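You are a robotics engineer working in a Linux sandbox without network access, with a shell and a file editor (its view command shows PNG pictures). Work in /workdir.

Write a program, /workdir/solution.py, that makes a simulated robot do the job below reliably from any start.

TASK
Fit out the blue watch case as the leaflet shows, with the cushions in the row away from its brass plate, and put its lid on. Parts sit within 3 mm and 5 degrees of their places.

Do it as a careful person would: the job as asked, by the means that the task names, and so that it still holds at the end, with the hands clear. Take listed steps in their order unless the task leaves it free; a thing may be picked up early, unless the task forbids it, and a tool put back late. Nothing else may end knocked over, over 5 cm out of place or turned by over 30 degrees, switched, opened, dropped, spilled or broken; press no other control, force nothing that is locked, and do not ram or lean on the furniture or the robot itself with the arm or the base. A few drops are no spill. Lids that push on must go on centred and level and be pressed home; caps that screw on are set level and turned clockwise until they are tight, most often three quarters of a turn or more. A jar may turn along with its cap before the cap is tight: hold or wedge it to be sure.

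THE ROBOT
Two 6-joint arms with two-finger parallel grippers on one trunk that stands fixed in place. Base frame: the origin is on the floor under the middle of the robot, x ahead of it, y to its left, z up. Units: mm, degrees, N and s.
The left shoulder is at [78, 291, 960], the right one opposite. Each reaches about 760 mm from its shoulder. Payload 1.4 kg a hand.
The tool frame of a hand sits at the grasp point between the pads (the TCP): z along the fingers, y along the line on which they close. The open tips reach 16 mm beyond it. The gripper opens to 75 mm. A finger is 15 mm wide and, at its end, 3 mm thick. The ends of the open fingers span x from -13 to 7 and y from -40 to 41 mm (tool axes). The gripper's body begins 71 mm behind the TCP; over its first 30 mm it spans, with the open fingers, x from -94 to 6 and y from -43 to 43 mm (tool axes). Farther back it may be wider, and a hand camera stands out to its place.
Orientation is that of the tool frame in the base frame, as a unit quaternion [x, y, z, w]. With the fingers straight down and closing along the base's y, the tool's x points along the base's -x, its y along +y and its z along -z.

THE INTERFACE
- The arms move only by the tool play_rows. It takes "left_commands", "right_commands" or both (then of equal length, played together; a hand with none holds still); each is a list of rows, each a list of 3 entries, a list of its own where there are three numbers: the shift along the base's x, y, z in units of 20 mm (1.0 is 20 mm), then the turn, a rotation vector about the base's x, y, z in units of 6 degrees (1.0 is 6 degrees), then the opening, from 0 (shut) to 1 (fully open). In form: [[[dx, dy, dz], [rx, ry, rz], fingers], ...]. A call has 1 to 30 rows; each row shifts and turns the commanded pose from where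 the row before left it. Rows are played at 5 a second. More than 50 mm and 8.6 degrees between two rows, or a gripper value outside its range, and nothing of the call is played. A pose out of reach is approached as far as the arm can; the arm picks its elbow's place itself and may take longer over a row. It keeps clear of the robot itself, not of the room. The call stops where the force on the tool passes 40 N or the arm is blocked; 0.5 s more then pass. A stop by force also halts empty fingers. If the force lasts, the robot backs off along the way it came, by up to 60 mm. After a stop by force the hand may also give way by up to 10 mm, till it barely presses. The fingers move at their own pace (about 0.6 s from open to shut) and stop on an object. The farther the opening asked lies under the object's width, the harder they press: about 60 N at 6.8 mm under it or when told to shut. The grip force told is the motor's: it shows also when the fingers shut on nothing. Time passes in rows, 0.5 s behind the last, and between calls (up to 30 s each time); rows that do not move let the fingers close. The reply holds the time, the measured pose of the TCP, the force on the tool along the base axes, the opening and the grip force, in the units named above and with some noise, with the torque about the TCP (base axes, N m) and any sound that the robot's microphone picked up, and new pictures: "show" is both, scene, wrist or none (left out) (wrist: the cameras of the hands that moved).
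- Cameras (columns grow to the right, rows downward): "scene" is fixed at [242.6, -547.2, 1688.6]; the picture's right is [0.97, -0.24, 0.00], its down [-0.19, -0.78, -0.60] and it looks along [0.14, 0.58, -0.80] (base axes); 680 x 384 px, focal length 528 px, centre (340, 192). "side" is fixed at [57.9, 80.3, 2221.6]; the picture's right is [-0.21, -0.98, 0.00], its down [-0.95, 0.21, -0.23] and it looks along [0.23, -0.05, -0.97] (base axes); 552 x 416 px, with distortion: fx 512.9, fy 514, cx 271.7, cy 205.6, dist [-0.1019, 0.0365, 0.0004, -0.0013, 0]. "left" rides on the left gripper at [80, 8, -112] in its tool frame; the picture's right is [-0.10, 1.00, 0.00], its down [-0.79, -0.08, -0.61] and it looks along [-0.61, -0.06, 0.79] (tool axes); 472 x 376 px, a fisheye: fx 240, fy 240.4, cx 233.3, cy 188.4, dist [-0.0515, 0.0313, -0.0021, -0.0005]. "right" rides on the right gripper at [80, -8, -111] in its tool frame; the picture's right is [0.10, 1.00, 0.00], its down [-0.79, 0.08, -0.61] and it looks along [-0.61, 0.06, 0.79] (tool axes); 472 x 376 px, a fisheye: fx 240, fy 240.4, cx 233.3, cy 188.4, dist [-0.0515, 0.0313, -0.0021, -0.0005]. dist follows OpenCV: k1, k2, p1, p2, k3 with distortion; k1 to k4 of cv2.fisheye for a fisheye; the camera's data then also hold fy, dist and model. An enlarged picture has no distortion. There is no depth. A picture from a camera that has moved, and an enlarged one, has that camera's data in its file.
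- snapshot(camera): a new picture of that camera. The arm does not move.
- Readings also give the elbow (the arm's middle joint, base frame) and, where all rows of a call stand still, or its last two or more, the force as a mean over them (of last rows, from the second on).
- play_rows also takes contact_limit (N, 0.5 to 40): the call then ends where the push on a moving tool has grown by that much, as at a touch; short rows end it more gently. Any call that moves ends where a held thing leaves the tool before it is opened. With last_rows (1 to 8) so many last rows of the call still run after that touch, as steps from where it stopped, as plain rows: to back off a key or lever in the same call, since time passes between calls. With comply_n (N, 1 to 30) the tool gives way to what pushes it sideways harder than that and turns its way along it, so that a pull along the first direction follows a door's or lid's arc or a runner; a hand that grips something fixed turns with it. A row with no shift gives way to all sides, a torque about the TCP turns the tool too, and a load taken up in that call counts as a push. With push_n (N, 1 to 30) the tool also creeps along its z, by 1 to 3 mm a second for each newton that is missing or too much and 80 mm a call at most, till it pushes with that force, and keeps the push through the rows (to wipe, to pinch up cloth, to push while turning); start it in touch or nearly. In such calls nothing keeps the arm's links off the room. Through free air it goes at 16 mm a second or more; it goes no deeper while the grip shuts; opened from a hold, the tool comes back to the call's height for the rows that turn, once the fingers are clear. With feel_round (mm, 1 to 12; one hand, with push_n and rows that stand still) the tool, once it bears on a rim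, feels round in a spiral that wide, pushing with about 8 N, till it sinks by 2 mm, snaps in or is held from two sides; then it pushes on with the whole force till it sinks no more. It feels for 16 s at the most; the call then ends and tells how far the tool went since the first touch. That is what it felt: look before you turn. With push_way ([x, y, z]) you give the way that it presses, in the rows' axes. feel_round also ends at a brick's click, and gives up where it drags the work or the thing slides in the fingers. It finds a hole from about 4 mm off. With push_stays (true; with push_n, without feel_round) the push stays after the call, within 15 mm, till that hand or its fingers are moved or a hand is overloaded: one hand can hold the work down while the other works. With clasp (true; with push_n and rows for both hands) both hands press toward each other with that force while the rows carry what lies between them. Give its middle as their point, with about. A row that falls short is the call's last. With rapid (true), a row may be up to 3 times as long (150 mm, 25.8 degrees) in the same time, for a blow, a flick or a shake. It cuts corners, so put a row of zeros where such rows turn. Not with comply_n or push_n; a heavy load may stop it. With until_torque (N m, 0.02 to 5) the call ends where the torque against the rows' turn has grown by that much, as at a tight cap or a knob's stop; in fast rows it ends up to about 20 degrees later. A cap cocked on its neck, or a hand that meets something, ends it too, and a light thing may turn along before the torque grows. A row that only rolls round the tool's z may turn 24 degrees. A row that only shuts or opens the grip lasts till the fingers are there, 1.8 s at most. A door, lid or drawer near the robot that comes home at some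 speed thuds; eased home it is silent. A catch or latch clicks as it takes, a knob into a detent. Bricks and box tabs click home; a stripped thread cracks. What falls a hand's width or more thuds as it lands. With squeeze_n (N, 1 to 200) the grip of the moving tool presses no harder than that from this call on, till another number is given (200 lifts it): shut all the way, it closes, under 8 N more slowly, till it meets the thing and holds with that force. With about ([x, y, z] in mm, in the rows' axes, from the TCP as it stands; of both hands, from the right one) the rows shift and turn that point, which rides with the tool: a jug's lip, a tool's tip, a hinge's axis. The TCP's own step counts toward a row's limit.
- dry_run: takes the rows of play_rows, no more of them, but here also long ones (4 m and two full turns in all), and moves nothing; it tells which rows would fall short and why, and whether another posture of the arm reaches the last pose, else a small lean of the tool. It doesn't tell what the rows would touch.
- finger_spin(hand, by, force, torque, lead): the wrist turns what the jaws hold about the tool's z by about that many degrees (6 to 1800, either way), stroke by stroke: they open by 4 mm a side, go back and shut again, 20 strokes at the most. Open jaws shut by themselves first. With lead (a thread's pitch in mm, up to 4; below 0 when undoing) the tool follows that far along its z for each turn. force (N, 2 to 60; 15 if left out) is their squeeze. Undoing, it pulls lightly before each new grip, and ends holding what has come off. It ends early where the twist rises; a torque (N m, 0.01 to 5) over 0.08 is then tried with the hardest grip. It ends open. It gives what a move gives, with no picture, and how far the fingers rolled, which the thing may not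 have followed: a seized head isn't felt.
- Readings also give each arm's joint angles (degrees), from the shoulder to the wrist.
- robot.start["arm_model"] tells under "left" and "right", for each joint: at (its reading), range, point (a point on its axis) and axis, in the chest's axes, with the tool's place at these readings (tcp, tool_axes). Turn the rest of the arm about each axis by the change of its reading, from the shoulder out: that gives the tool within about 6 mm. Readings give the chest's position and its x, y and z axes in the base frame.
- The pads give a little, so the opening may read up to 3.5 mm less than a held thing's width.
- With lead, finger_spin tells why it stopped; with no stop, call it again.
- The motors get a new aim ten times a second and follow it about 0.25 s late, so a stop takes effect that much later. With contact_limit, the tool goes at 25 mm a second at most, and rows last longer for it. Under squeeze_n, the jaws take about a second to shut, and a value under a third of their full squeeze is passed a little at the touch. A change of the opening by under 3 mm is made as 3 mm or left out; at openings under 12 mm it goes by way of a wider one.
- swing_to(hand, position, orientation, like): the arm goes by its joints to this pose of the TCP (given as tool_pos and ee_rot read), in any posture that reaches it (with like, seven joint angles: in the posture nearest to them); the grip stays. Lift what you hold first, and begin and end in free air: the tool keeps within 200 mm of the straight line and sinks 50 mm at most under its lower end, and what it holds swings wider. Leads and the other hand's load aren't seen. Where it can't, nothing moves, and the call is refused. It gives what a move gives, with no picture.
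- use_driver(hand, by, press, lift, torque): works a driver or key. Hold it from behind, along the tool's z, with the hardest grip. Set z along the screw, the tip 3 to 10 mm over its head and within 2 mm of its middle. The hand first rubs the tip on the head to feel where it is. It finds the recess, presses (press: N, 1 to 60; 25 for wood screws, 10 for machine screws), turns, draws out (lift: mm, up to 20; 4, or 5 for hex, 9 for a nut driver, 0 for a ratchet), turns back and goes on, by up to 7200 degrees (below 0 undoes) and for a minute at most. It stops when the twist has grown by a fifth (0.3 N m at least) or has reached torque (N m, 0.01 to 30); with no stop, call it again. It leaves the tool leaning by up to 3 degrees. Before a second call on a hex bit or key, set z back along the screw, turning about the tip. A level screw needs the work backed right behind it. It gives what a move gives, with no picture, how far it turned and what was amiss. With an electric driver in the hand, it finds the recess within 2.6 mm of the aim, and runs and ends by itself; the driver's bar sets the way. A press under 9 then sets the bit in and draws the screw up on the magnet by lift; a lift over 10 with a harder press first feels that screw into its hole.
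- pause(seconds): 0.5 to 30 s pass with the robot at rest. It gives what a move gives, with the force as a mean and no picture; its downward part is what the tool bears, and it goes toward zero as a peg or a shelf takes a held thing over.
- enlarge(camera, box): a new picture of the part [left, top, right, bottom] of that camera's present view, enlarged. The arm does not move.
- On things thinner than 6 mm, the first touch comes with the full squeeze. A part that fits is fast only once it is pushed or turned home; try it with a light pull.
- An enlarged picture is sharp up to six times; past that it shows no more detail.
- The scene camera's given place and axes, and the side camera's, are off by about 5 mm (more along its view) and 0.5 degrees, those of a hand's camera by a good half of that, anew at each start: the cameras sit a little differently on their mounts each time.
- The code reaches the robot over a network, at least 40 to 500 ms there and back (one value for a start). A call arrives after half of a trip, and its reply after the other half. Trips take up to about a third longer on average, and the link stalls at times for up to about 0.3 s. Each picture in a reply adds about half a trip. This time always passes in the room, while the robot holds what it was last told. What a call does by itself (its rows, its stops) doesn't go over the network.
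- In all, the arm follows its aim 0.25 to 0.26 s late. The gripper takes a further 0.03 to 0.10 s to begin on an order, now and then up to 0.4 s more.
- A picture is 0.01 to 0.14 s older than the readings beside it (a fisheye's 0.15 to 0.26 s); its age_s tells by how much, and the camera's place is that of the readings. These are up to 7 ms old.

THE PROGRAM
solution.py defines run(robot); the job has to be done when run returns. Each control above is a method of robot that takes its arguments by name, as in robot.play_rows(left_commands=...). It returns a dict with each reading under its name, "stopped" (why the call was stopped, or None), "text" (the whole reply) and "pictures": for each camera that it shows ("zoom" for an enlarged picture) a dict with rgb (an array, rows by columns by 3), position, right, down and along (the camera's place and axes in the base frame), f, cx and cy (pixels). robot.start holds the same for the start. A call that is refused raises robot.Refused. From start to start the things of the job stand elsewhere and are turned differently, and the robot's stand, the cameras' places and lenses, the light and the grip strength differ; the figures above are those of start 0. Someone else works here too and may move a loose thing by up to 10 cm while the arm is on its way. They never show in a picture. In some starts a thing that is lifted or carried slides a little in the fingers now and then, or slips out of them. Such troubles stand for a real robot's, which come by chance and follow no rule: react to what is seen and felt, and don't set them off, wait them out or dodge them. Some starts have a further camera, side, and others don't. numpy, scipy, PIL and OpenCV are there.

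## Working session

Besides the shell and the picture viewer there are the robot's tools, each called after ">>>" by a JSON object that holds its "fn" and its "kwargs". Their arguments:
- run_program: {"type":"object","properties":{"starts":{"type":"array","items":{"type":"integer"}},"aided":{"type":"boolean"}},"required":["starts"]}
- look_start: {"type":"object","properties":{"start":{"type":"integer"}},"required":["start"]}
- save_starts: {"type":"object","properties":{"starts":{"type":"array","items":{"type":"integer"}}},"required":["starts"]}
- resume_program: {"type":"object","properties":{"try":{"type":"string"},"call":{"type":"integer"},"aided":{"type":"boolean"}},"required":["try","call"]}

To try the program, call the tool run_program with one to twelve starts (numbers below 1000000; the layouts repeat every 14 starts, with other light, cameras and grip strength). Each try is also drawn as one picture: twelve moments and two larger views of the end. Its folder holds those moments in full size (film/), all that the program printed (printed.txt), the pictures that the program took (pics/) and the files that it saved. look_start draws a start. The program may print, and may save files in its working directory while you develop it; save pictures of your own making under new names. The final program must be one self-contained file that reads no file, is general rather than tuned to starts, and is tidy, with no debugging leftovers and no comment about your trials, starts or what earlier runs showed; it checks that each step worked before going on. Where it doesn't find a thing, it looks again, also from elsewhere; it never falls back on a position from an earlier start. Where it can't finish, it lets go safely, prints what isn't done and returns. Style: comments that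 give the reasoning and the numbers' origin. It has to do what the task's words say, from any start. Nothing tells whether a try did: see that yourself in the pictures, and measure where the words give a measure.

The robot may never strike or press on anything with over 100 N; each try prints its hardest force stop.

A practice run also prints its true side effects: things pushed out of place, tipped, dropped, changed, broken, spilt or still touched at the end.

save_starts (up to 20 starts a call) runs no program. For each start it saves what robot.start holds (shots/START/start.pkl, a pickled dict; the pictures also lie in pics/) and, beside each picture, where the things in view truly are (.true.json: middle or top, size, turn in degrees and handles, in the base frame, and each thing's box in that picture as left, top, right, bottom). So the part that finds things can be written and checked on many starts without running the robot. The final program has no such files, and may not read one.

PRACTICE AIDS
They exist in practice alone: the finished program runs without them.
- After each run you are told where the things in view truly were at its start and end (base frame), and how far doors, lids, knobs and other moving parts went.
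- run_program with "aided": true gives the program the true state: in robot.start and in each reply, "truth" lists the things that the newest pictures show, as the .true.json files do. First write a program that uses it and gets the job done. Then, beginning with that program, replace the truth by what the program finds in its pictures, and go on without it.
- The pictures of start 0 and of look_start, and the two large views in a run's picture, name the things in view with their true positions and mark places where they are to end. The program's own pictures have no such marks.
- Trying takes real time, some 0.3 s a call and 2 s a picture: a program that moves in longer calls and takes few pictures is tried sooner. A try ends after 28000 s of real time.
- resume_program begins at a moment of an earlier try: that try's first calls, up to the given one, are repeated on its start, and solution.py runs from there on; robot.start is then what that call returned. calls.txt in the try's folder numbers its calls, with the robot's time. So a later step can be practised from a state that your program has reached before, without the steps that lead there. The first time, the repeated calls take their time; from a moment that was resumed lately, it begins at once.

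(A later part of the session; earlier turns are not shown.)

```bash
cd /workdir; cat src/job.py
```

```text
from fit import *
# ------------------------------------------------------------------------------------------------
# The job
# ------------------------------------------------------------------------------------------------

PARK = {side: pose([270, sign * 450, 980], hand_axes(sign * 30, 0)) for side, sign in (('left', 1), ('right', -1))}
# Where the hands look from: x, y, z, heading, lean. The first four show the whole table.
VIEWS = [('left', 340, 260, 970, 0, 0), ('left', 470, 260, 990, 0, 12),
         ('right', 340, -160, 970, 0, 0), ('right', 470, -160, 990, 0, 12),
         ('right', 400, -20, 950, 30, 5), ('right', 400, -300, 970, -15, 5),
         ('left', 400, 420, 970, 20, 5), ('left', 400, 110, 950, -25, 5),
         ('left', 560, 330, 960, 0, 25), ('left', 290, 200, 940, -20, -10),
         ('right', 560, -230, 960, 0, 25), ('right', 290, -200, 940, 20, -10)]
SQUEEZE = {'cushion': 5, 'roll': 20, 'pad': 25, 'coffer': 25, 'case': 30}      # N; the others take the full grip
TOLERANCE = 2.7, 4.5        # mm and degrees: the task's, less the pictures' error
PATIENCE = 12               # moves and setbacks in a row that bring no new part into the case


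class Job:
    def __init__(self, robot):
        hands = []
        for side in PIVOT:
            hands.append(Hand(side, reading(robot.start, side), camera_pose(robot.start['pictures'][side])))
            hands[-1].set_gap(robot.start[side + '_finger_gap'])
        self.case, self.holder = Node('case'), Node('holder')
        self.parts = [Node(kind) for kind, _ in SEATS]
        # Big things are looked for first, as they hide the small ones and tell most about the hand's error.
        self.world = World(hands, [self.case, self.holder] + sorted(self.parts, key=lambda part: part.kind != 'lid'))
        for divider, y in zip(self.parts, HOLDER_SLOTS):
            divider.parent, divider.local = self.holder, pose([0, y, HOLDER_FOOT])
            self.world.loosen(divider, [1, 0.3, 0.2, 1, 0.1, 0.2])
        self.arms = {hand.kind: Arm(robot, self.world, hand) for hand in hands}
        self.picture = self.colours = self.planner = self.move = self.unchecked = None
        self.plate = np.zeros(3)        # the sum of what the pictures say of the way that the brass plate faces
        self.seated = {}                # for each step that is done, the move that did it
        self.troubled = False

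    # -------------------------------------------------------------------------------------- seeing

    def missing(self):
        return [thing for thing in self.world.things if thing.local is None]

    def look(self, arm, pushed=False, gripped=None):
        """Take a picture and fit the world to it. What plainly isn't where it was is looked for anew."""
        world, hand = self.world, arm.hand
        self.picture = arm.picture()
        for thing in world.known():
            if thing.parent is None:
                world.loosen(thing, level(2, 0.7) if pushed and thing is self.case else level(0.3, 0.15))
        if arm.load:    # it may slide in the fingers, but hardly across them
            world.loosen(arm.load, np.array([0.8, 0.1, 0.8, 0.2, 1.0, 0.2]) * (0.2 if 'divider' in arm.load.kind else 1))
        dbg_held(arm)
        world.fit(self.picture, world.known() + hand.fingers)
        if arm.load and world.match(self.picture, [arm.load])[0] < FOUND:
            self.refit(arm.load, [5, 0.1, 5, 0.2, 6, 0.2])
        dbg_held(arm, self.picture)
        self.colours = Colours(self.picture)
        for thing in world.known():
            if thing.parent is None and thing is not gripped:
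                self.confirm(thing)
        given_up = set()
        for thing in self.missing():
            if thing.kind not in given_up and not find(world, self.colours, thing):
                given_up.add(thing.kind)
        if self.case.sightings and not self.seated:
            self.plate += self.colours.plate_side(world, self.case)
            dbg('plate', self.plate * 10)
        dbg_look(self, arm)

    def refit(self, thing, spreads):
        """See whether a thing fits the last picture clearly better some way off, and if so take it to be there."""
        world, family = self.world, self.world.family(thing)
        before, share = world.save(), world.match(self.picture, family)[0]
        world.loosen(thing, spreads)
        world.fit(self.picture, family)
        dbg('refit', thing.kind, thing.sightings, share, world.match(self.picture, family), twist_to(before[1][world.nodes.index(thing)]['local'], thing.local))
        if world.match(self.picture, family)[0] > max(share + 0.1, FOUND):
            return True
        world.restore(before)
        return False

    def confirm(self, thing):
        """Follow a thing that has been moved, and forget one that the last picture should show but doesn't."""
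        family = self.world.family(thing)
        shown = self.colours.shown(family)
        share, count = self.world.match(self.picture, family)
        steep = unit(self.picture.camera[:3, 3] - thing.T[:3, 3])[2] > 0.3      # a flat view tells little
        if shown < 0.5 or count < 15:
            return
        if share > FOUND:
            thing.sightings += 1
        elif not self.refit(thing, level(6, 8 if thing.kind in SMALL else 2)):
            if shown > 0.7 and steep and (share < 0.45 or not thing.sightings):
                dbg('lost', thing.kind, thing.T[:3, 3])
                self.world.forget(thing)

    def expect(self, thing, planned):
        if thing not in self.world.known() or norm(twist_to(planned, thing.T)) > 20:
            raise Trouble(f'the {thing.kind} has been moved')

    def surveyed(self):
        """At first each thing has to be seen twice, and the plate's side has to be clear."""
        return not self.missing() and (self.planner or abs(self.plate @ self.case.T[:3, 1]) > 0.5
                                       and all(thing.sightings or thing.parent for thing in self.world.things))

    def survey(self):
        """Look round till everything is found; for a thing that was lost, first near its last place."""
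        views = VIEWS
        if self.planner and self.missing():
            last = self.missing()[0].last_seen[:2, 3]
            views = sorted(VIEWS, key=lambda view: norm(last - view[1:3] - [40, 0]))
        for side, x, y, z, heading, lean in views:
            if self.surveyed():
                break
            self.travel(self.arms[side], pose([x, y, z], hand_axes(heading, lean)), 75)
            self.look(self.arms[side])
        if self.missing() and not self.planner:
            raise Trouble('not found: ' + ', '.join(thing.kind for thing in self.missing()))
        if self.case.local is None:
            raise Trouble('not found: case')
        if not self.seated and self.plate @ self.case.T[:3, 1] > 0:
            self.world.set(self.case, self.case.T @ pose(yaw=180), None, level(3, 1))
        self.planner = self.planner or Planner(self.world, self.case)

    def overlook(self, leans):
        """Point a hand at the case from 150 mm off, with the first of these leans at which one can."""
        middle = apply(self.case.T, 20 * UP)
        for lean, side in itertools.product(leans, sorted(PIVOT, key=lambda side: norm(middle - PIVOT[side]))):
            x, y, _ = middle - PIVOT[side]
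            view = pose(middle, hand_axes(np.degrees(np.arctan2(y, x)), lean)) @ pose([15, 0, -150])
            if self.arms[side].hand.spare(view[None])[0] > 15:
                break
        self.travel(self.arms[side], view, 75)
        self.look(self.arms[side])

    def sits(self, move):
        """Whether the last picture shows the part in its seat. One that is not is entered where it is."""
        thing = move.thing
        if thing not in self.world.known():
            raise Trouble('the case has been moved')
        share, count = self.world.match(self.picture, [thing])
        if count > 15 and share < FOUND:
            self.refit(thing, [3, 3, 8, 4, 4, 3] if thing.kind in SMALL else [1, 1, 6, 1.5, 1.5, 0.5])
        off = twist_to(move.goal, thing.local)
        dbg('  seated', thing.kind, off, share, count)
        return norm(off[:3]) < TOLERANCE[0] and norm(off[3:]) < TOLERANCE[1]

    def check(self):
        """A part that seems to sit badly gets a second look. So does the lid, and before it all that it covers."""
        move, lid = self.unchecked, len(SEATS) - 1
        last = move.seat == lid or all(seat in self.seated for seat in range(lid))
        if not self.sits(move) or last:
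            self.overlook((30, 40, 50) if move.seat == lid else (10, 20, 30, 40))
            for each in list(self.seated.values()) if last and move.seat != lid else [move]:
                if not self.sits(each):
                    print(f'The {each.thing.kind} sits badly, and is taken out again.')
                    del self.seated[each.seat]
        self.unchecked = None

    # -------------------------------------------------------------------------------------- moving

    def travel(self, arm, jaws, opening=None):
        """One arm works at a time; the other waits at its own side."""
        for other in self.arms.values():
            if other is not arm:
                self.park(other)
        if opening and not arm.load:
            arm.opening = opening
        arm.travel(jaws, self.planner and self.planner.leaflet)

    def park(self, arm):
        if norm(twist_to(arm.hand.read, PARK[arm.side])[:3]) > 40:
            arm.travel(PARK[arm.side], self.planner and self.planner.leaflet)

    def take(self, arm, move):
        thing, world, hand = move.thing, self.world, arm.hand
        planned = thing.T
        self.travel(arm, raised(planned @ move.local, HOVER), opening(move.width))
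        self.look(arm)
        self.expect(thing, planned)
        arm.go(raised(thing.T @ move.local, 16), 2 * SLOW)
        arm.go(thing.T @ move.local)
        dbg('grip error', twist_to(thing.T @ move.local, hand.jaws.T))
        arm.set_fingers(0, SQUEEZE.get(thing.kind, 200))
        if not move.width / 4 < hand.gap < move.width + 4:
            arm.set_fingers(opening(move.width))
            raise Trouble(f'the grip on the {thing.kind} missed')
        if thing.kind in SMALL:
            self.square(thing, hand)
        world.loosen(thing, level(1, 8 if move.rough else 2))
        self.look(arm, gripped=thing)
        if thing not in world.known():
            arm.set_fingers(opening(move.width))
            raise Trouble(f'the {thing.kind} has been moved')
        dbg('gap', hand.gap, move.width, 'in hand', twist_to(inv(move.local), inv(hand.jaws.T) @ thing.T))
        world.set(thing, thing.T, hand, [0.5, 0.15, 0.5, 0.2, 0.3, 0.15])
        if thing is not self.case:
            arm.rise(20)

    @staticmethod
    def square(thing, hand):
        """The jaws draw a small thing to their middle and turn it square. A cushion they also squash."""
        jaws = hand.jaws.T
        across = unit(jaws[:3, 1] * [1, 1, 0])
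        turn = wrap(np.degrees(np.arctan2(across[1], across[0])) - yaw_of(thing.T), 90)
        shift = across * (across @ (apply(jaws, [0, 0, TIP]) - thing.T[:3, 3]))
        thing.local = inv(thing.parent.T if thing.parent else np.eye(4)) @ nudged(thing.T, np.r_[shift, 0, 0, turn])
        if thing.kind == 'cushion':
            squashed = abs(across @ thing.T[:3, :3]) > 0.7
            thing.shape = cushion_shape(np.where(squashed, (hand.gap + 0.5) / (2 * thing.shape.high), 1))

    def let_go(self, arm, T, parent, spreads):
        """Open the hand, and enter its load at that pose."""
        thing = arm.load
        thing.shape = SHAPES[thing.kind]
        self.world.set(thing, T, parent, spreads)
        arm.set_fingers(float(release(self.move.width)))

    def put_down(self, arm, goal):
        """Set the load on the table; the case only slides there."""
        thing, move = arm.load, self.move

        def on_table(T):
            return pose([T[0, 3], T[1, 3], TABLE_Z], yaw=yaw_of(T))

        def resting():
            """The jaws go where they were planned to; the thing keeps any turn that it took in them."""
            return arm.jaws_for(on_table(goal @ move.local @ inv(arm.hand.jaws.T) @ thing.T))

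        if thing is self.case:
            arm.go(resting())
        else:
            self.travel(arm, raised(resting(), 25))
            self.look(arm)
            arm.go(raised(resting(), 8))
            arm.go(raised(resting(), -1), CREEP)
        dbg('put down at', twist_to(goal, thing.T))
        self.let_go(arm, on_table(thing.T), None, level(2, 2))
        arm.rise(HOVER, 2 * SLOW)
        self.look(arm)

    def put_back(self, arm):
        """Return the load to where it was taken from, so that it can be taken anew."""
        parent, local = self.move.origin
        if parent is None:
            return self.put_down(arm, local)
        if parent.local is None:
            raise Trouble(f'not found: {parent.kind}')
        planned, height = parent.T, local[2, 3]
        self.travel(arm, arm.jaws_for(raised(planned @ local, 35)))
        self.look(arm)
        self.expect(parent, planned)
        Fitting(parent, arm, local, None).pass_through((height + 35, 0, 0), (height - 3, 0, 0))
        self.let_go(arm, parent.T @ local, parent, [1.5, 0.5, 2, 1, 1, 0.5])
        arm.rise(HOVER, 2 * SLOW)

    def seat(self, arm, move):
        """Bring the load into its seat. False if it can't be done with this grip."""
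        thing, planned = move.thing, self.case.T

        def look(pushed=False):
            self.look(arm, pushed)
            self.expect(self.case, planned)

        def drop():
            grip = inv(thing.T) @ arm.hand.jaws.T
            if not np.isfinite(reach_cost(arm.hand, (self.case.T @ move.goal @ grip)[None], 40, -6))[0]:
                return np.inf
            return self.planner.drop(thing, move.goal, grip[None], np.array([move.width]))[0]

        if drop() > 25:
            return False
        above = raised(move.goal, RIM + 28 - move.goal[2, 3])
        if thing.kind == 'lid':     # it hides what is under it, so the case is first looked at from beside
            side = np.sign(apply(inv(planned), PIVOT[arm.side])[1])
            self.travel(arm, arm.jaws_for(planned @ pose([0, side * 110, 20]) @ above))
            look()
            arm.go(arm.jaws_for(self.case.T @ above), 2 * SLOW)
        else:
            self.travel(arm, arm.jaws_for(planned @ above))
            look()
        height = drop()
        if height > 25 or not Fitting(self.case, arm, move.goal, look).enter(height):
            return False
        spreads = [0.5, 0.3, 2, 0.5, 1, 0.1] if 'divider' in thing.kind else [1, 1, 1, 1, 1, 1]
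        self.seated[move.seat] = self.unchecked = move
        self.let_go(arm, self.case.T @ move.goal, self.case, abs(np.kron(np.eye(2), move.goal[:3, :3]) @ spreads))
        arm.rise(2 * HOVER if thing.kind == 'lid' else HOVER, 2 * SLOW)
        self.look(arm, pushed=True)
        return True

    def recover(self):
        """After a setback: see what the hands still hold, and lift them clear."""
        for arm in self.arms.values():
            arm.settle()
            thing = arm.load
            if thing is self.case:
                self.let_go(arm, pose([*thing.T[:2, 3], TABLE_Z], yaw=yaw_of(thing.T)), None, level(10, 5))
            elif thing and arm.hand.gap < self.move.width / 4:
                print(f'The {thing.kind} has slipped out of the hand.')
                thing.shape = SHAPES[thing.kind]
                self.world.forget(thing)
            if arm.hand.T[2, 3] < SAFE_Z + HOVER:
                arm.rise(HOVER)
        self.troubled = False

    # ------------------------------------------------------------------------------------ deciding

    def next_move(self):
        planner, done = self.planner, [move.thing for move in self.seated.values()]
        seats = [seat for seat in range(len(SEATS)) if seat not in self.seated]
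        loose = [part for part in self.parts if part not in done and part in self.world.known()]
        things = [part for part in loose if part.kind == SEATS[seats[0]][0]]
        if not things:
            raise Trouble(f'not found: {SEATS[seats[0]][0]}')
        if not self.seated or planner.case_cost(self.case.T[None], seats[:1])[0] > 4:
            move = planner.shift_case(seats)
            if move.cost < -5:
                return move
        things = [part for part in things if part.parent is self.case] or things     # one that sits badly comes first
        move = planner.to_seat(things, seats[0])
        if np.isinf(move.cost):
            others = [part for part in loose if part.kind in SMALL and part is not things[0]]
            move = cheapest([move] + planner.make_room(things[0], others))
        if np.isinf(move.cost):
            raise Trouble(f'no hand can take the {things[0].kind} to its place')
        return move

    def carry(self):
        """Make the next move, or go on with the one under way."""
        if not any(arm.load for arm in self.arms.values()):
            self.move = self.next_move()
            dbg_move(self.move)
            self.take(self.arms[self.move.hand.kind], self.move)
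        move, arm = self.move, self.arms[self.move.hand.kind]
        if move.seat is None:
            self.put_down(arm, move.goal)
        elif not self.seat(arm, move):
            print(f'The {move.thing.kind} does not go in as it is held, and is put back.')
            self.put_back(arm)

    def run(self):
        most = idle = 0
        while (len(self.seated) < len(SEATS) or self.unchecked) and idle < PATIENCE:
            dbg_checkpoint(self)
            try:
                if self.troubled:
                    self.recover()
                self.survey()
                if not self.unchecked:
                    self.carry()
                if self.unchecked:
                    self.check()
            except Trouble as trouble:
                print(f'Setback: {trouble}.')
                self.troubled = True
            most, idle = (len(self.seated), 0) if len(self.seated) > most else (most, idle + 1)
        self.finish()

    def finish(self):
        """Lay down anything that is still held, take the hands away and report."""
        try:
            if self.troubled:
                self.recover()
            for arm in self.arms.values():
                if arm.load:
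                    self.put_back(arm)
            for arm in self.arms.values():
                self.park(arm)
        except Trouble as trouble:
            print(f'Setback: {trouble}.')
        undone = [kind for seat, (kind, _) in enumerate(SEATS) if seat not in self.seated]
        print('Not in place: ' + ', '.join(undone) + '.' if undone else 'The case is fitted out and its lid is on.')


def run(robot):
    Job(robot).run()
```

```bash
cd /workdir; cat src/plan.py
```

```text
from find import *
# ------------------------------------------------------------------------------------------------
# Planning: which hand takes a thing how, and where it puts it
# ------------------------------------------------------------------------------------------------

# The leaflet's steps, in the case's axes: the brass plate is on the side of -y.
CELLS = (-90, -30, 30, 90)
SEATS = ([('long divider', pose([0, 0, FLOOR]))]
         + [('short divider', pose([x, 0, FLOOR], yaw=90)) for x in (-PITCH, 0, PITCH)]
         + [('cushion', pose([x, 30, FLOOR])) for x in CELLS]
         + [('roll', pose([CELLS[0] + x, -30, FLOOR])) for x in (-18.6, 18.6, 0)]
         + [('pad', pose([CELLS[1], -30, FLOOR])), ('coffer', pose([CELLS[3], -30, FLOOR])),
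            ('lid', pose([0, 0, SHELL]))])

HIGH = 2.5          # a hold of this cost serves to take a part out of the case again
ROUGH = 3           # a hold of this cost only serves to fetch a thing from the end of the arm's reach
# Where the fingertips go on each kind: x, y, z, the headings, the width between the pads, a cost. The
# jaws close across the heading and turn a thing square if that is askew. At heading 0 the camera
# is on the side of -x. Each hold also serves after the turns that leave the thing alike.
HOLDS = {
    'long divider': [(x, 0, z, (0,), 4, abs(x + 22) / 50) for x, z in
                     ((-90, 9), (-75, 9), (-45, 13.5), (-20, 9), (15, 9), (45, 13.5), (75, 9))],
    'short divider': [(x, 0, 13.5, (0,), 4, abs(x - 30) / 80) for x in (-42, -26, 30, 42)],
    'cushion': [(0, 0, 26, (90,), 44, 0), (0, 0, 26, (0,), 54.5, 0.5), (0, 0, 32.5, (90,), 44, HIGH),
                (0, 0, 26, (68, 112), 54, ROUGH), (0, 0, 26, both(22), 60, ROUGH)],
    'roll': [(0, 0, 25, (90,), 17.5, 0), (0, 0, 25, (0,), 55, 0.5), (0, 0, 33, (0,), 55, HIGH),
             (0, 0, 25, (68, 112), 25, ROUGH)],
    'pad': [(0, 0, 26, (0,), 55, 0), (0, 0, 33, (0,), 55, HIGH)],
    'coffer': [(0, 0, 17, (0,), 55, 0)],
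    'lid': [(x, 0, 42, (0,), 16, abs(x) / 10) for x in (-10, 0, 10)]
           + [(x, 0, 40, (-22, 0, 22), 22, ROUGH) for x in both(22)],
    'case': [(x, y, 20, (0,), 8.5, abs(x) / 90) for x in CELLS for y in both(62.2)]
            + [(x, y, 20, (90,), 8.5, 1) for x in both(122.2) for y in both(30)],
}
LEANS = (-10, 0, 10, 20, 28, 35, 42, 48, 54, 60, 66)
TIP = 16.0          # from the TCP to the fingertips
PLAY = 8.0          # the jaws open this much wider than a thing, on each side
HOVER = 45.0        # a hand looks from this far above where it grips or lets go

# The leaflet leans back behind the case; this is the room that it may take, with y away from the robot.
LEAFLET = Shape(Solid(prism([(95, 0), (300, 0), (300, 250), (220, 250)], both(170)) @ rot([0, 0, -90]), 'paper'))


def alike(kind):
    """The turns after which a kind looks the same."""
    return [pose(yaw=yaw) for yaw in range(0, 360, SYMMETRY.get(kind, 180))]


class Grips:
    """All ways to hold a kind: the jaws' poses in its axes, their widths and costs."""

    def __init__(self, kind):
        rows = [(turn @ pose([x, y, z], hand_axes(heading, lean)) @ pose([0, 0, -TIP]), width, cost < ROUGH,
                 cost + ((lean - 12) / 22) ** 2)       # a little lean shows both the thing and its place best
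                for x, y, z, headings, width, cost in HOLDS[kind]
                for turn in alike(kind) for heading in headings for lean in LEANS]
        self.local, self.width, self.seating, self.cost = map(np.array, zip(*rows))
        if kind in ('cushion', 'roll'):     # they have play along the case's x, so the jaws must centre them that way
            self.seating &= abs(self.local[:, 0, 1]) > 0.5


GRIPS = {kind: Grips(kind) for kind in HOLDS}


def opening(width):
    return min(width + 2 * PLAY, 75.0)


def release(width):
    """The opening at which the jaws let go; under 12 mm they would first open wider."""
    return np.maximum(width + 7, 16)


def hand_points(gap):
    """Points on the hand in the tool's axes. Those on its body and camera lie 6 mm outside them."""
    stations = np.vstack([np.linspace(*FINGER[:2], 9), np.linspace(*FINGER[1:], 7)[1:]])
    fingers = [(x, side * (gap / 2 + y), z) for z, x0, x1, y0, y1 in stations
               for x in (x0, x1) for y in (y0, y1) for side in both(1)]
    body = corners((-100, -60, -20, 16), (-62, -31, 0, 31, 62), (-58, -105))
    camera = corners((62, 80, 98), (-26, -9, 9, 26), (-94, -112, -130))
    return np.array(fingers + body + camera)


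def outline(shape):
    """Points every 10 mm round a shape's footprint, a little above its foot."""
    low, high = shape.low, shape.high
    xs, ys = (np.linspace(low[k], high[k], int((high[k] - low[k]) / 10) + 2) for k in (0, 1))
    return np.array(corners(xs, ys[[0, -1]], (8, 20)) + corners(xs[[0, -1]], ys, (8, 20)))


def clearance(points, obstacles, enough=12.0):
    """The least distance of each set of points from the obstacles, as far as it is under enough."""
    flat = points.reshape(-1, 3)
    least = np.full(len(flat), enough)
    for shape, T in obstacles:
        local = apply(inv(T), flat)
        near = np.flatnonzero(((local > shape.low - enough) & (local < shape.high + enough)).all(1))
        for solid in shape.solids if len(near) else ():
            distance = (local[near] @ solid.planes[:, :3].T + solid.planes[:, 3]).max(1)
            least[near] = np.minimum(least[near], distance)
    return least.reshape(points.shape[:-1]).min(-1)


def reach_cost(hand, jaws, rise=HOVER, least=3):
    """Nothing with 35 mm to spare. A nearly stretched arm swings, and has no room for corrections."""
    spare = np.minimum(hand.spare(jaws), hand.spare(raised(jaws, rise)))
    return np.where(spare > least, (np.maximum(35 - spare, 0) / 12) ** 2, np.inf)


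class Move:
    """One carry: a hand holds a thing by a grip, and takes it to a goal (in the case's axes for a seat)."""

    def __init__(self, cost, hand, thing, grip, goal, seat=None):
        grips = GRIPS[thing.kind]
        self.cost, self.hand, self.thing, self.goal, self.seat = cost, hand, thing, goal, seat
        self.local, self.width, self.rough = grips.local[grip], grips.width[grip], not grips.seating[grip]
        self.origin = thing.parent, thing.local


def cheapest(moves):
    return min(moves, key=lambda move: move.cost)


class Planner:
    def __init__(self, world, case):
        self.world, self.case = world, case
        self.leaflet = (LEAFLET, case.T @ pose(yaw=0 if case.T[0, 1] > 0 else 180))
        # The table is known to be there wherever things stood at first, and between them.
        feet = np.vstack([apply(thing.T, outline(thing.shape))[:, :2] for thing in world.known()])
        self.table, self.bounds = ConvexHull(feet).equations, (feet.min(0), feet.max(0))

    def obstacles(self, without=()):
        return [(thing.shape, thing.T) for thing in self.world.known() if thing not in without] + [self.leaflet]

    def on_table(self, points, over=0.0):
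        return (points[..., :2] @ self.table[:, :2].T + self.table[:, 2]).max((-1, -2)) < over

    @staticmethod
    def room(jaws, gaps, obstacles):
        """The hand's clearance from the table and the obstacles, at each pose and opening."""
        least = np.zeros(len(jaws))
        for gap in set(gaps):
            points = apply(jaws[gaps == gap], hand_points(gap))
            least[gaps == gap] = np.minimum(clearance(points, obstacles), points[..., 2].min(1) - TABLE_Z)
        return least

    def table_cost(self, hand, kind, T, obstacles, usable=True):
        """For each grip, the cost of taking or leaving a thing that rests at T."""
        grips = GRIPS[kind]
        jaws = T[..., None, :, :] @ grips.local
        cost = np.where(usable, reach_cost(hand, jaws), np.inf)
        open_to = np.broadcast_to([opening(width) for width in grips.width], cost.shape)
        maybe = np.isfinite(cost)
        room = self.room(jaws[maybe], open_to[maybe], obstacles)
        cost[maybe] += np.where(room > 2, np.maximum(6 - room, 0), np.inf)
        return cost

    def drop(self, thing, goal, local, width):
        """How far above a seat the hand must let go, for its fingers to stay off the walls and the other parts."""
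        heights = np.arange(0.0, 30)
        jaws = (self.case.T @ pose(np.outer(heights, UP)) @ goal)[:, None] @ local
        gaps = np.broadcast_to(release(width), jaws.shape[:2])
        room = self.room(jaws.reshape(-1, 4, 4), gaps.ravel(), self.obstacles([thing])).reshape(gaps.shape)
        return np.where(room[-1] > 0.5, ((room <= 0.5) * (heights + 1)[:, None]).max(0), np.inf)

    def seat_costs(self, thing, seat):
        """The seat's poses that look alike, and for each hand the cost of each of them with each grip."""
        grips = GRIPS[thing.kind]
        goals = np.array([SEATS[seat][1] @ turn for turn in alike(thing.kind)])
        costs = {}
        for hand in self.world.hands:
            costs[hand] = np.where(grips.seating, reach_cost(hand, (self.case.T @ goals)[:, None] @ grips.local, 60), np.inf)
            for goal, cost in zip(goals, costs[hand]):
                maybe = np.isfinite(cost)
                if maybe.any():
                    drop = self.drop(thing, goal, grips.local[maybe], grips.width[maybe])
                    cost[maybe] += np.where(drop < 22, drop / 8, np.inf) + grips.cost[maybe]
        return goals, costs

    def take_costs(self, thing, without=()):
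        obstacles = self.obstacles(without)
        return {hand: self.table_cost(hand, thing.kind, thing.T, obstacles) for hand in self.world.hands}

    def to_seat(self, things, seat):
        """The best first move that brings one of these things to a seat, directly or by way of a free spot."""
        goals, seating = self.seat_costs(things[0], seat)
        taking = {thing: self.take_costs(thing) for thing in things}
        moves = []
        for thing in things:
            for hand, cost in taking[thing].items():
                total = seating[hand] + cost
                goal, grip = np.unravel_index(total.argmin(), total.shape)
                moves.append(Move(total.min(), hand, thing, grip, goals[goal], seat))
        least = min(cost.min() for cost in seating.values())
        if 'divider' not in things[0].kind and cheapest(moves).cost > least + 3:    # a divider can't stand on its own
            grips = GRIPS[things[0].kind]
            moves += self.to_spot(min(things, key=lambda thing: np.min([*taking[thing].values()] + grips.cost)), seat)
        return cheapest(moves)

    def to_spot(self, thing, seat):
        """For each hand, the best move of a thing to a free spot from which it is easy to seat."""
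        seating = {hand: cost.min(0) for hand, cost in self.seat_costs(thing, seat)[1].items()}
        least = np.min([*seating.values()])
        spots, obstacles = self.free_spots(thing), self.obstacles([thing])
        onward = np.min([self.table_cost(hand, thing.kind, spots, obstacles, cost < least + 3) + cost
                         for hand, cost in seating.items()], (0, 2))
        moves = []
        for hand, first in self.take_costs(thing).items():
            first = first + GRIPS[thing.kind].cost
            total = (self.table_cost(hand, thing.kind, spots, obstacles, first < first.min() + 4) + first) / 2
            # Where no spot will do at once, one that is nearer to the robot is a step forward.
            total += (np.minimum(onward, 15 + spots[:, 0, 3] / 20) + norm(spots[:, :3, 3] - thing.T[:3, 3]) / 400)[:, None] + 2
            if total.size:
                spot, grip = np.unravel_index(total.argmin(), total.shape)
                moves.append(Move(total.min(), hand, thing, grip, spots[spot]))
        return moves

    def make_room(self, thing, others):
        """Moves that take away the one of the other parts that is most in the way of the best grip on a thing."""
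        grips = GRIPS[thing.kind]
        cost = np.min([*self.take_costs(thing, others).values()], 0) + grips.cost
        if not others or not np.isfinite(cost).any():
            return []
        points = apply(thing.T @ grips.local[cost.argmin()], hand_points(opening(grips.width[cost.argmin()])))
        other = min(others, key=lambda other: clearance(points, [(other.shape, other.T)]))
        return self.to_spot(other, [kind for kind, _ in SEATS].index(other.kind))

    def free_spots(self, thing):
        """Level poses on the table, anywhere and close by, with 15 mm of room round the thing."""
        rng = self.world.rng
        places = np.vstack([rng.uniform(*self.bounds, (3000, 2)), rng.normal(thing.T[:2, 3], 60, (1000, 2))])
        yaws = np.r_[rng.uniform(0, 360, 3000), rng.normal(yaw_of(thing.T), 30, 1000)]
        spots = rng.permutation(pose(np.c_[places, np.full(4000, TABLE_Z)], yaw=yaws))
        spots = spots[self.on_table(apply(spots, 0.6 * thing.shape.points))]
        return spots[clearance(apply(spots, outline(thing.shape)), self.obstacles([thing]), 20) >= 15][:400]

    def case_cost(self, poses, seats):
        """How awkward the remaining seats are to reach, for each pose of the case."""
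        total = np.zeros(len(poses))
        for seat in seats:
            kind, place = SEATS[seat]
            grips, costs = GRIPS[kind], []
            loose = [thing for thing in self.world.known() if thing.kind == kind and thing.parent is not self.case]
            for hand in self.world.hands:
                cost = np.where(grips.seating, grips.cost, np.inf)
                if 'divider' in kind:       # these go in as they were taken from the holder
                    cost += self.table_cost(hand, kind, loose[0].T, self.obstacles())
                usable = np.flatnonzero(cost < 6)
                for turn in alike(kind) if 'divider' in kind else alike(kind)[:1]:
                    jaws = (poses @ place @ turn)[:, None] @ grips.local[usable]
                    costs.append((reach_cost(hand, jaws, 60) + cost[usable]).min(1, initial=np.inf))
            total += np.minimum(np.min(costs, 0), 60 if seat == seats[0] else 15)
        return total

    def shift_case(self, seats):
        """The best slide of the case for the remaining seats; its cost is what it gains, with a minus sign."""
        case, rng = self.case, self.world.rng
        others, rim = self.obstacles(self.world.family(case)), outline(case.shape)
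        twists = rng.normal(size=(3000, 6)) * [1, 1, 0, 0, 0, 0.3] * rng.choice([15, 40, 90], (3000, 1))
        keep_off = min(clearance(apply(case.T, rim), others), 8)
        for share in (1, 0.75, 0.5, 0.25):
            points = apply(nudged(case.T, share * twists), rim)
            twists = twists[self.on_table(points, 10) & (clearance(points, others) >= (8 if share == 1 else keep_off - 1))]
        twists = np.vstack([np.zeros(6), twists[:200]])
        poses = nudged(case.T, twists)
        cost = self.case_cost(poses, seats) + (norm(twists[:, :3]) + 3 * abs(twists[:, 5])) / 40
        moves = []
        for index in np.argsort(cost)[:10]:
            for hand in self.world.hands:
                total = (self.table_cost(hand, 'case', case.T, self.obstacles())
                         + self.table_cost(hand, 'case', poses[index], others) + GRIPS['case'].cost)
                moves.append(Move(cost[index] - cost[0] + total.min() / 3, hand, case, total.argmin(), poses[index]))
        return cheapest(moves)
```

```bash
cd /workdir; cat src/fit.py src/arm.py src/kin.py
```

```text
from arm import *
# ------------------------------------------------------------------------------------------------
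# Fitting a held part into its seat
# ------------------------------------------------------------------------------------------------

TOUCH = 2.3         # N; five times the noise, and less than it takes to pivot the long divider in the jaws
SWAY = 5.5          # mm; the soft wrist gives by about 3 before a part that rests on a rim begins to slide
MISSES = (1.3, -1.3, 0, 2.5, -2.5, 0)       # mm; where to aim after each miss of a slot, which catches within 1.5


class Fitting:
    """A part has half a millimetre of play, and the arm strays by as much. So the part comes down
    tilted and a little off to one side, till its low corner is between the walls. It slides over
    till that corner bears on them, and only then comes level. Each step is short and ends by feeling
    for resistance. A divider that has landed beside its slot is swayed across it; any part that
    still doesn't go on is lifted and aimed anew.

    A stage is the low corner's height, how far the part has slid toward it, and the share of the tilt.
    """

    def __init__(self, case, arm, goal, look):
        self.case, self.arm, self.thing, self.goal, self.look = case, arm, arm.load, goal, look
        kind = self.thing.kind
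        seen = goal[:2, 0].round() * np.sign(self.thing.T[:3, 0] @ arm.hand.T[:3, 0])      # the end near the camera
        near = np.sign(apply(inv(case.T), PIVOT[arm.side]) - goal[:3, 3])[:2]   # tilting this way spares the reach
        # The low side; how much lower it is along x and y; the low corner's depth; the slide's start and end.
        low, dip, self.depth, self.before, self.after = {
            'long divider': (seen, 18, 23, 0, 2.5),
            'short divider': (seen, 18, 23, 0.3, 2.5),
            'cushion': ((0, 0), 0, 25, 0, 0),
            'roll': ((np.sign(goal[0, 3] - CELLS[0]), near[1]), (0, 9), 27.5, -3, 2.5),
            'pad': (near, 9, 27.5, -3, 2.5),
            'coffer': (near, 9, 27.5, -3, 2.5),
            'lid': (near, (9, 7), 30, 3.5, -4)}[kind]
        self.low, self.slotted = np.r_[low, 0], 'divider' in kind
        self.across = np.cross(UP, self.low)
        self.foot = np.array(corners(*zip(self.thing.shape.low[:2], self.thing.shape.high[:2]), (0,)))
        size = np.ptp(apply(goal, self.foot), axis=0)[:2]
        self.tilt = np.degrees(np.cross(UP, np.r_[np.multiply(low, dip) / size, 0]))
        self.corner, self.length = np.r_[low * size / 2, 0], size.max()
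        self.offset = np.zeros(2)       # mm across a divider: of all of it, and of its high end alone
        self.free = arm.felt

    def target(self, height, slid, tilted, sway=(0, 0)):
        aside, swung = self.offset + sway
        turn = UP * swung / self.length
        shift = self.low * slid + self.across * aside - np.cross(turn, self.corner)
        T = nudged(self.goal, np.r_[shift, self.tilt * tilted + np.degrees(turn)])
        return raised(T, height - apply(T, self.foot)[:, 2].min())

    def jaws(self, *stage):
        return self.arm.jaws_for(self.case.T @ self.target(*stage))

    def in_case(self, points):
        return apply(inv(self.case.T) @ self.thing.T, points)

    def heights(self):
        return self.in_case(self.foot)[:, 2]

    def pass_through(self, start, end, limit=TOUCH, sway=(SWAY, 0)):
        """Step from one stage to another. False as soon as something is in the way, and stays there."""
        way = norm(apply(self.target(*end), self.foot) - apply(self.target(*start), self.foot)).max()
        for stage in np.linspace(start, end, int(np.ceil(way / 3.2)) + 1)[1:]:
            self.arm.inch(self.jaws(*stage))
            dbg_step(self, stage)
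            if self.arm.resistance(self.free) > limit and self.slotted and self.heights().max() > self.goal[2, 3] + 5:
                self.arm.sway(twist_to(self.jaws(*stage), self.jaws(*stage, sway)))
                dbg_step(self, stage, 'sway')
            if self.arm.resistance(self.free) > limit:
                return False
        return True

    def dip(self):
        """Bring the low corner between the walls. False if it has landed on them."""
        hover = (RIM + 12, self.before, 1)
        self.arm.go(self.jaws(*hover))
        self.look()
        self.free = self.arm.felt
        passed = self.pass_through(hover, (self.depth, self.before, 1))
        dbg('  dip', passed, self.heights().min(), self.offset, self.before)
        return passed or self.heights().min() < (RIM + SHELL) / 2

    def level(self):
        """Slide the low corner home and bring the others down beside it. Gives the last stage, if they are in."""
        home = (self.depth, self.after, 1)
        self.pass_through((self.depth, self.before, 1), home, np.inf)
        self.look(pushed=True)
        if self.slotted:    # the low end is in its slot, so any offset that it seems to have is the picture's
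            self.offset[0] = (self.in_case(self.goal[:3, :3].T @ self.corner) - self.goal[:3, 3]) @ self.across
        self.arm.inch(self.jaws(*home))
        # The lid lands on the shell. The others are in once their high corner is well below its top.
        inside = max(SHELL - 4, self.goal[2, 3] + 3.5)
        last = (inside - 8, self.after, 0.35) if self.slotted else (inside - 4, self.after, 0)
        passed = self.pass_through(home, last, 2 * TOUCH if self.thing.kind == 'lid' else TOUCH, (0, SWAY))
        dbg('  level', passed, self.heights().max(), self.offset, self.after)
        return last if passed or self.heights().max() < inside else None

    def sink(self, stage, drop):
        """Go down till the part stands, or till it is that far above its seat. False if it sticks."""
        bottom = self.goal[2, 3] + (drop or -5)
        self.pass_through(stage, (min(bottom, stage[0]), self.after / 3, 0), 2 * TOUCH)
        dbg('  sink', drop, self.arm.resistance(self.free), twist_to(self.goal, inv(self.case.T) @ self.thing.T))
        return self.heights().mean() < self.goal[2, 3] + drop + 5

    def enter(self, drop):
        """True once the part is in."""
        before, aim = self.before, np.zeros(2)
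        misses = itertools.cycle(MISSES), itertools.cycle(MISSES)
        for _ in range(7):
            self.offset = aim.copy()
            dipped = self.dip()
            stage = dipped and self.level()
            if stage and self.sink(stage, drop):
                return True
            if self.slotted and dipped:     # the low end may have landed on the shell, or come down inside the liner
                aim[1] = next(misses[1])
                self.before = before - np.clip(aim[1], -1.3, 1.3)
            elif self.slotted:
                aim[0] = next(misses[0])
            elif dipped:
                self.after += np.sign(self.after)
            else:
                self.before += 0.8 * np.sign(self.before)
            self.arm.rise(RIM + 10 - self.heights().min())
        return False
from plan import *
# ------------------------------------------------------------------------------------------------
# Moving one arm. Goals are true poses of the jaws; the rows are differences of readings.
# ------------------------------------------------------------------------------------------------

FAST, SLOW, CREEP = 35.0, 8.0, 2.5      # mm a row; a degree counts like 5 mm
SAFE_Z = TABLE_Z + 75                   # 20 mm above the highest thing, the lid's strap
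TRAIL = np.array([0.13, 0.42, 0.22, 0.25, 0.2, 0.14])   # degrees by which friction holds each joint back


class Trouble(Exception):
    """A step didn't go as planned. The job then takes stock and plans anew."""


def reading(reply, side):
    return pose(reply[side + '_tool_pos'], Rotation.from_quat(reply[side + '_ee_rot']).as_matrix())


def spaced(poses, pace):
    """Poses for the rows along a path. They start and end gently, or the soft arm would swing."""
    twists = np.array([twist_to(a, b) for a, b in zip(poses, poses[1:])])
    efforts = np.maximum(norm(twists[:, :3]), 5 * norm(twists[:, 3:])) / pace + 1e-9
    ends = np.cumsum(efforts)
    rows = np.arange(1.0, np.ceil(ends[-1] + min(2, ends[-1])) + 1)
    speeds = np.minimum(np.minimum(rows, rows[::-1]), 3)
    marks = np.cumsum(speeds) / speeds.sum() * ends[-1]
    which = np.minimum(np.searchsorted(ends, marks), len(ends) - 1)
    return nudged(poses[which], twists[which] * (1 - (ends[which] - marks) / efforts[which])[:, None])


class Arm:
    def __init__(self, robot, world, hand):
        self.robot, self.world, self.hand, self.side = robot, world, hand, hand.kind
        self.opening = 75.0
        self.aim = hand.read        # what the arm would read if nothing held it back
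        self.trail = np.zeros(6)
        self.felt = np.zeros(3)     # the upward force on the tool, and the torques about x and y

    @property
    def load(self):
        return next((thing for thing in self.world.known() if thing.parent is self.hand), None)

    def jaws_for(self, T):
        """Where the jaws are when their load is at T."""
        return T @ inv(self.load.local) @ self.hand.jaws.local

    def take_in(self, reply):
        self.world.moved(self.hand, reading(reply, self.side))
        self.hand.set_gap(reply[self.side + '_finger_gap'])
        force = reply.get(self.side + '_mean force', reply[self.side + '_ft_force'])
        self.felt = np.r_[force[2], reply[self.side + '_torque'][:2]]

    def play(self, steps, **options):
        rows = [[(step[:3] / 20).tolist(), (step[3:] / 6).tolist(), self.opening / 75] for step in steps]
        for first in range(0, len(rows), 30):
            reply = self.robot.play_rows(**{self.side + '_commands': rows[first:first + 30]}, **options)
            self.take_in(reply)
            if reply['stopped']:
                self.aim = self.hand.read
                raise Trouble(reply['stopped'])

    def follow(self, jaws, pace):
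        """Go through these poses. The rows start from the reading, which mends the last move's error."""
        path = np.concatenate([[self.hand.read], self.hand.reading_for(np.array(jaws))])
        aims = np.concatenate([path[:1], spaced(path, pace)])
        steps = [twist_to(a, b) for a, b in zip(aims, aims[1:])] + [np.zeros(6)]
        # A joint that turns round stands still till its friction is taken up, so that much is added.
        steps[0] = steps[0] + self.turn_joints(5 * twist_to(*path[-2:]), path[-1])
        self.aim = path[-1]
        self.play(steps)

    def turn_joints(self, twist, read):
        """Keep track of how the joints trail. Gives the part of the twist that is lost in that."""
        joints, before = self.hand.effects(read)[:, 6:12], self.trail
        self.trail = np.clip(before + np.linalg.lstsq(joints, twist, rcond=None)[0], -TRAIL, TRAIL)
        return joints @ (self.trail - before)

    def inch(self, jaws):
        """A step of a few mm. Half of the last one's error is mended; the rest is mostly chance."""
        start = nudged(self.aim, 0.55 * twist_to(self.aim, self.hand.read))
        step = twist_to(start, self.hand.reading_for(jaws))
        step[2] = min(step[2], 0)       # a step up would overshoot, and lift the part out again
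        self.aim = nudged(start, step)
        self.turn_joints(step, self.aim)
        rows = int(np.ceil(max(norm(step[:3]), 2 * norm(step[3:]), 2) / 1.5))
        self.play([step / rows] * rows + [np.zeros(6)] * 3)     # still rows give a mean of the force

    def resistance(self, free):
        """How hard something bears from below (N). A push on a long part's end shows best as torque."""
        grown = self.felt - free
        return grown[0] + 8 * norm(grown[1:])

    def sway(self, twist):
        """Out by that twist, as far to the other side, and back."""
        self.play(np.outer([1] * 4 + [-1] * 8 + [1] * 4 + [0] * 3, twist / 4))

    def go(self, jaws, pace=SLOW):
        self.follow([jaws], pace)

    def rise(self, height, pace=SLOW):
        self.go(raised(self.hand.jaws.T, height), pace)

    def set_fingers(self, opening, squeeze=None):
        self.opening = min(opening, 75.0)
        self.play(np.zeros((2, 6)), **({'squeeze_n': squeeze} if squeeze else {}))

    def settle(self):
        """Wait till the arm has stopped swinging; a picture is older than the readings beside it."""
        for _ in range(8):
            before = self.hand.read
            self.take_in(self.robot.pause(seconds=0.5))
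            if norm(twist_to(before, self.hand.read)[:3]) < 0.35:
                break

    def picture(self):
        self.settle()
        data = self.robot.snapshot(camera=self.side)['pictures'][self.side]
        self.world.moved(self.hand, camera_pose(data) @ inv(self.hand.mount))
        return Picture(data, self.hand)

    def travel(self, goal, leaflet):
        """Up, across and down. The wrist's three joints each turn evenly, so none passes its end."""
        hand, pivot = self.hand, PIVOT[self.side]
        ends, share = np.array([hand.jaws.T, goal]), np.linspace(0, 1, 21)[:, None]
        wrists = apply(ends, WRIST)
        wrist = wrists[0] + share * (wrists[1] - wrists[0])
        out = unit((wrist - pivot) * [1, 1, 0])
        down = np.array([hand_axes(np.degrees(np.arctan2(y, x)), 0) for x, y, _ in out])
        angles = Rotation.from_matrix(np.swapaxes(down[[0, -1]], 1, 2) @ ends[:, :3, :3]).as_euler('YXZ')
        axes = down @ Rotation.from_euler('YXZ', angles[0] + share * (angles[1] - angles[0])).as_matrix()
        path = pose(wrist - axes @ WRIST, axes)
        points = hand_points(self.opening)
        if self.load:
            points = np.vstack([points, apply(inv(hand.jaws.T) @ self.load.T, self.load.shape.points)])
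        path[:, 2, 3] += np.maximum(SAFE_Z - apply(path, points)[..., 2].min(1), 0)
        for _ in range(20):     # draw the path in where it is out of reach or near the leaflet
            tight = (hand.spare(path) < 8) & (norm(apply(path, WRIST) - pivot) > 450)
            tight |= clearance(apply(path, points), [leaflet] if leaflet else []) < 10
            path[:, :3, 3] -= 6 * out * np.minimum(np.convolve(tight, [0.5, 1, 0.5], 'same'), 1)[:, None]
        self.follow([*path, goal], FAST)
        if norm(twist_to(hand.jaws.T, goal)[:3]) > 30:
            raise Trouble(f'the {self.side} arm fell short of its goal')
from geo import *
# ------------------------------------------------------------------------------------------------
# The arm's geometry, as robot.start["arm_model"] gives it for both arms
# ------------------------------------------------------------------------------------------------

PIVOT = {'left': np.array([60.0, 300.0, 960.0]), 'right': np.array([60.0, -300.0, 960.0])}
SHOULDER, UPPER_ARM, FOREARM, KNUCKLE = 20.0, 264.0, 252.25, 74.0
WRIST = np.array([-44.0, 0.0, -166.3])      # where the last two axes cross, in the tool's axes


def hand_axes(heading, lean):
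    """Fingers down and leaning forward, toward heading, about the line on which they close."""
    return rot([0, 0, heading]) @ rot([0, -lean, 0]) @ np.diag([-1.0, 1.0, -1.0])


def posture(side, T):
    """For tool poses: a point on each joint's axis, the axes, and the reach that is left (mm)."""
    wrist, z = apply(T, WRIST), T[..., :3, 2]
    out = unit((wrist - PIVOT[side]) * [1, 1, 0])
    across = np.cross(UP, out)
    link = unit(z - across * dot(z, across)[..., None])
    knuckle, shoulder = wrist - KNUCKLE * link, PIVOT[side] + SHOULDER * out
    span = knuckle - shoulder
    bend = np.arccos(np.clip((dot(span, span) - UPPER_ARM ** 2 - FOREARM ** 2) / (2 * UPPER_ARM * FOREARM), -1, 1))
    lift = (np.arctan2(dot(span, out), span[..., 2])
            - np.arctan2(FOREARM * np.sin(bend), UPPER_ARM + FOREARM * np.cos(bend)))
    elbow = shoulder + UPPER_ARM * (np.sin(lift)[..., None] * out + np.cos(lift)[..., None] * UP)
    swivel = np.cross(across, link)
    elbow_angle = np.degrees(bend) + 13.8       # the forearm is cranked by this much
    pitch = wrap(np.degrees(np.arctan2(dot(link, out), link[..., 2]) - lift) - elbow_angle)
    roll = np.degrees(np.arctan2(dot(np.cross(swivel, T[..., :3, 0]), z), dot(swivel, T[..., :3, 0])))
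    # A degree to a joint's end counts like 3 mm to the stretched arm.
    spare = np.min([UPPER_ARM + FOREARM - norm(span), 3 * (88 - abs(pitch)), 3 * (118 - abs(roll)),
                    3 * (165 - elbow_angle)], 0)
    return (PIVOT[side], shoulder, elbow, knuckle, wrist, wrist), (UP, across, across, across, swivel, z), spare
```

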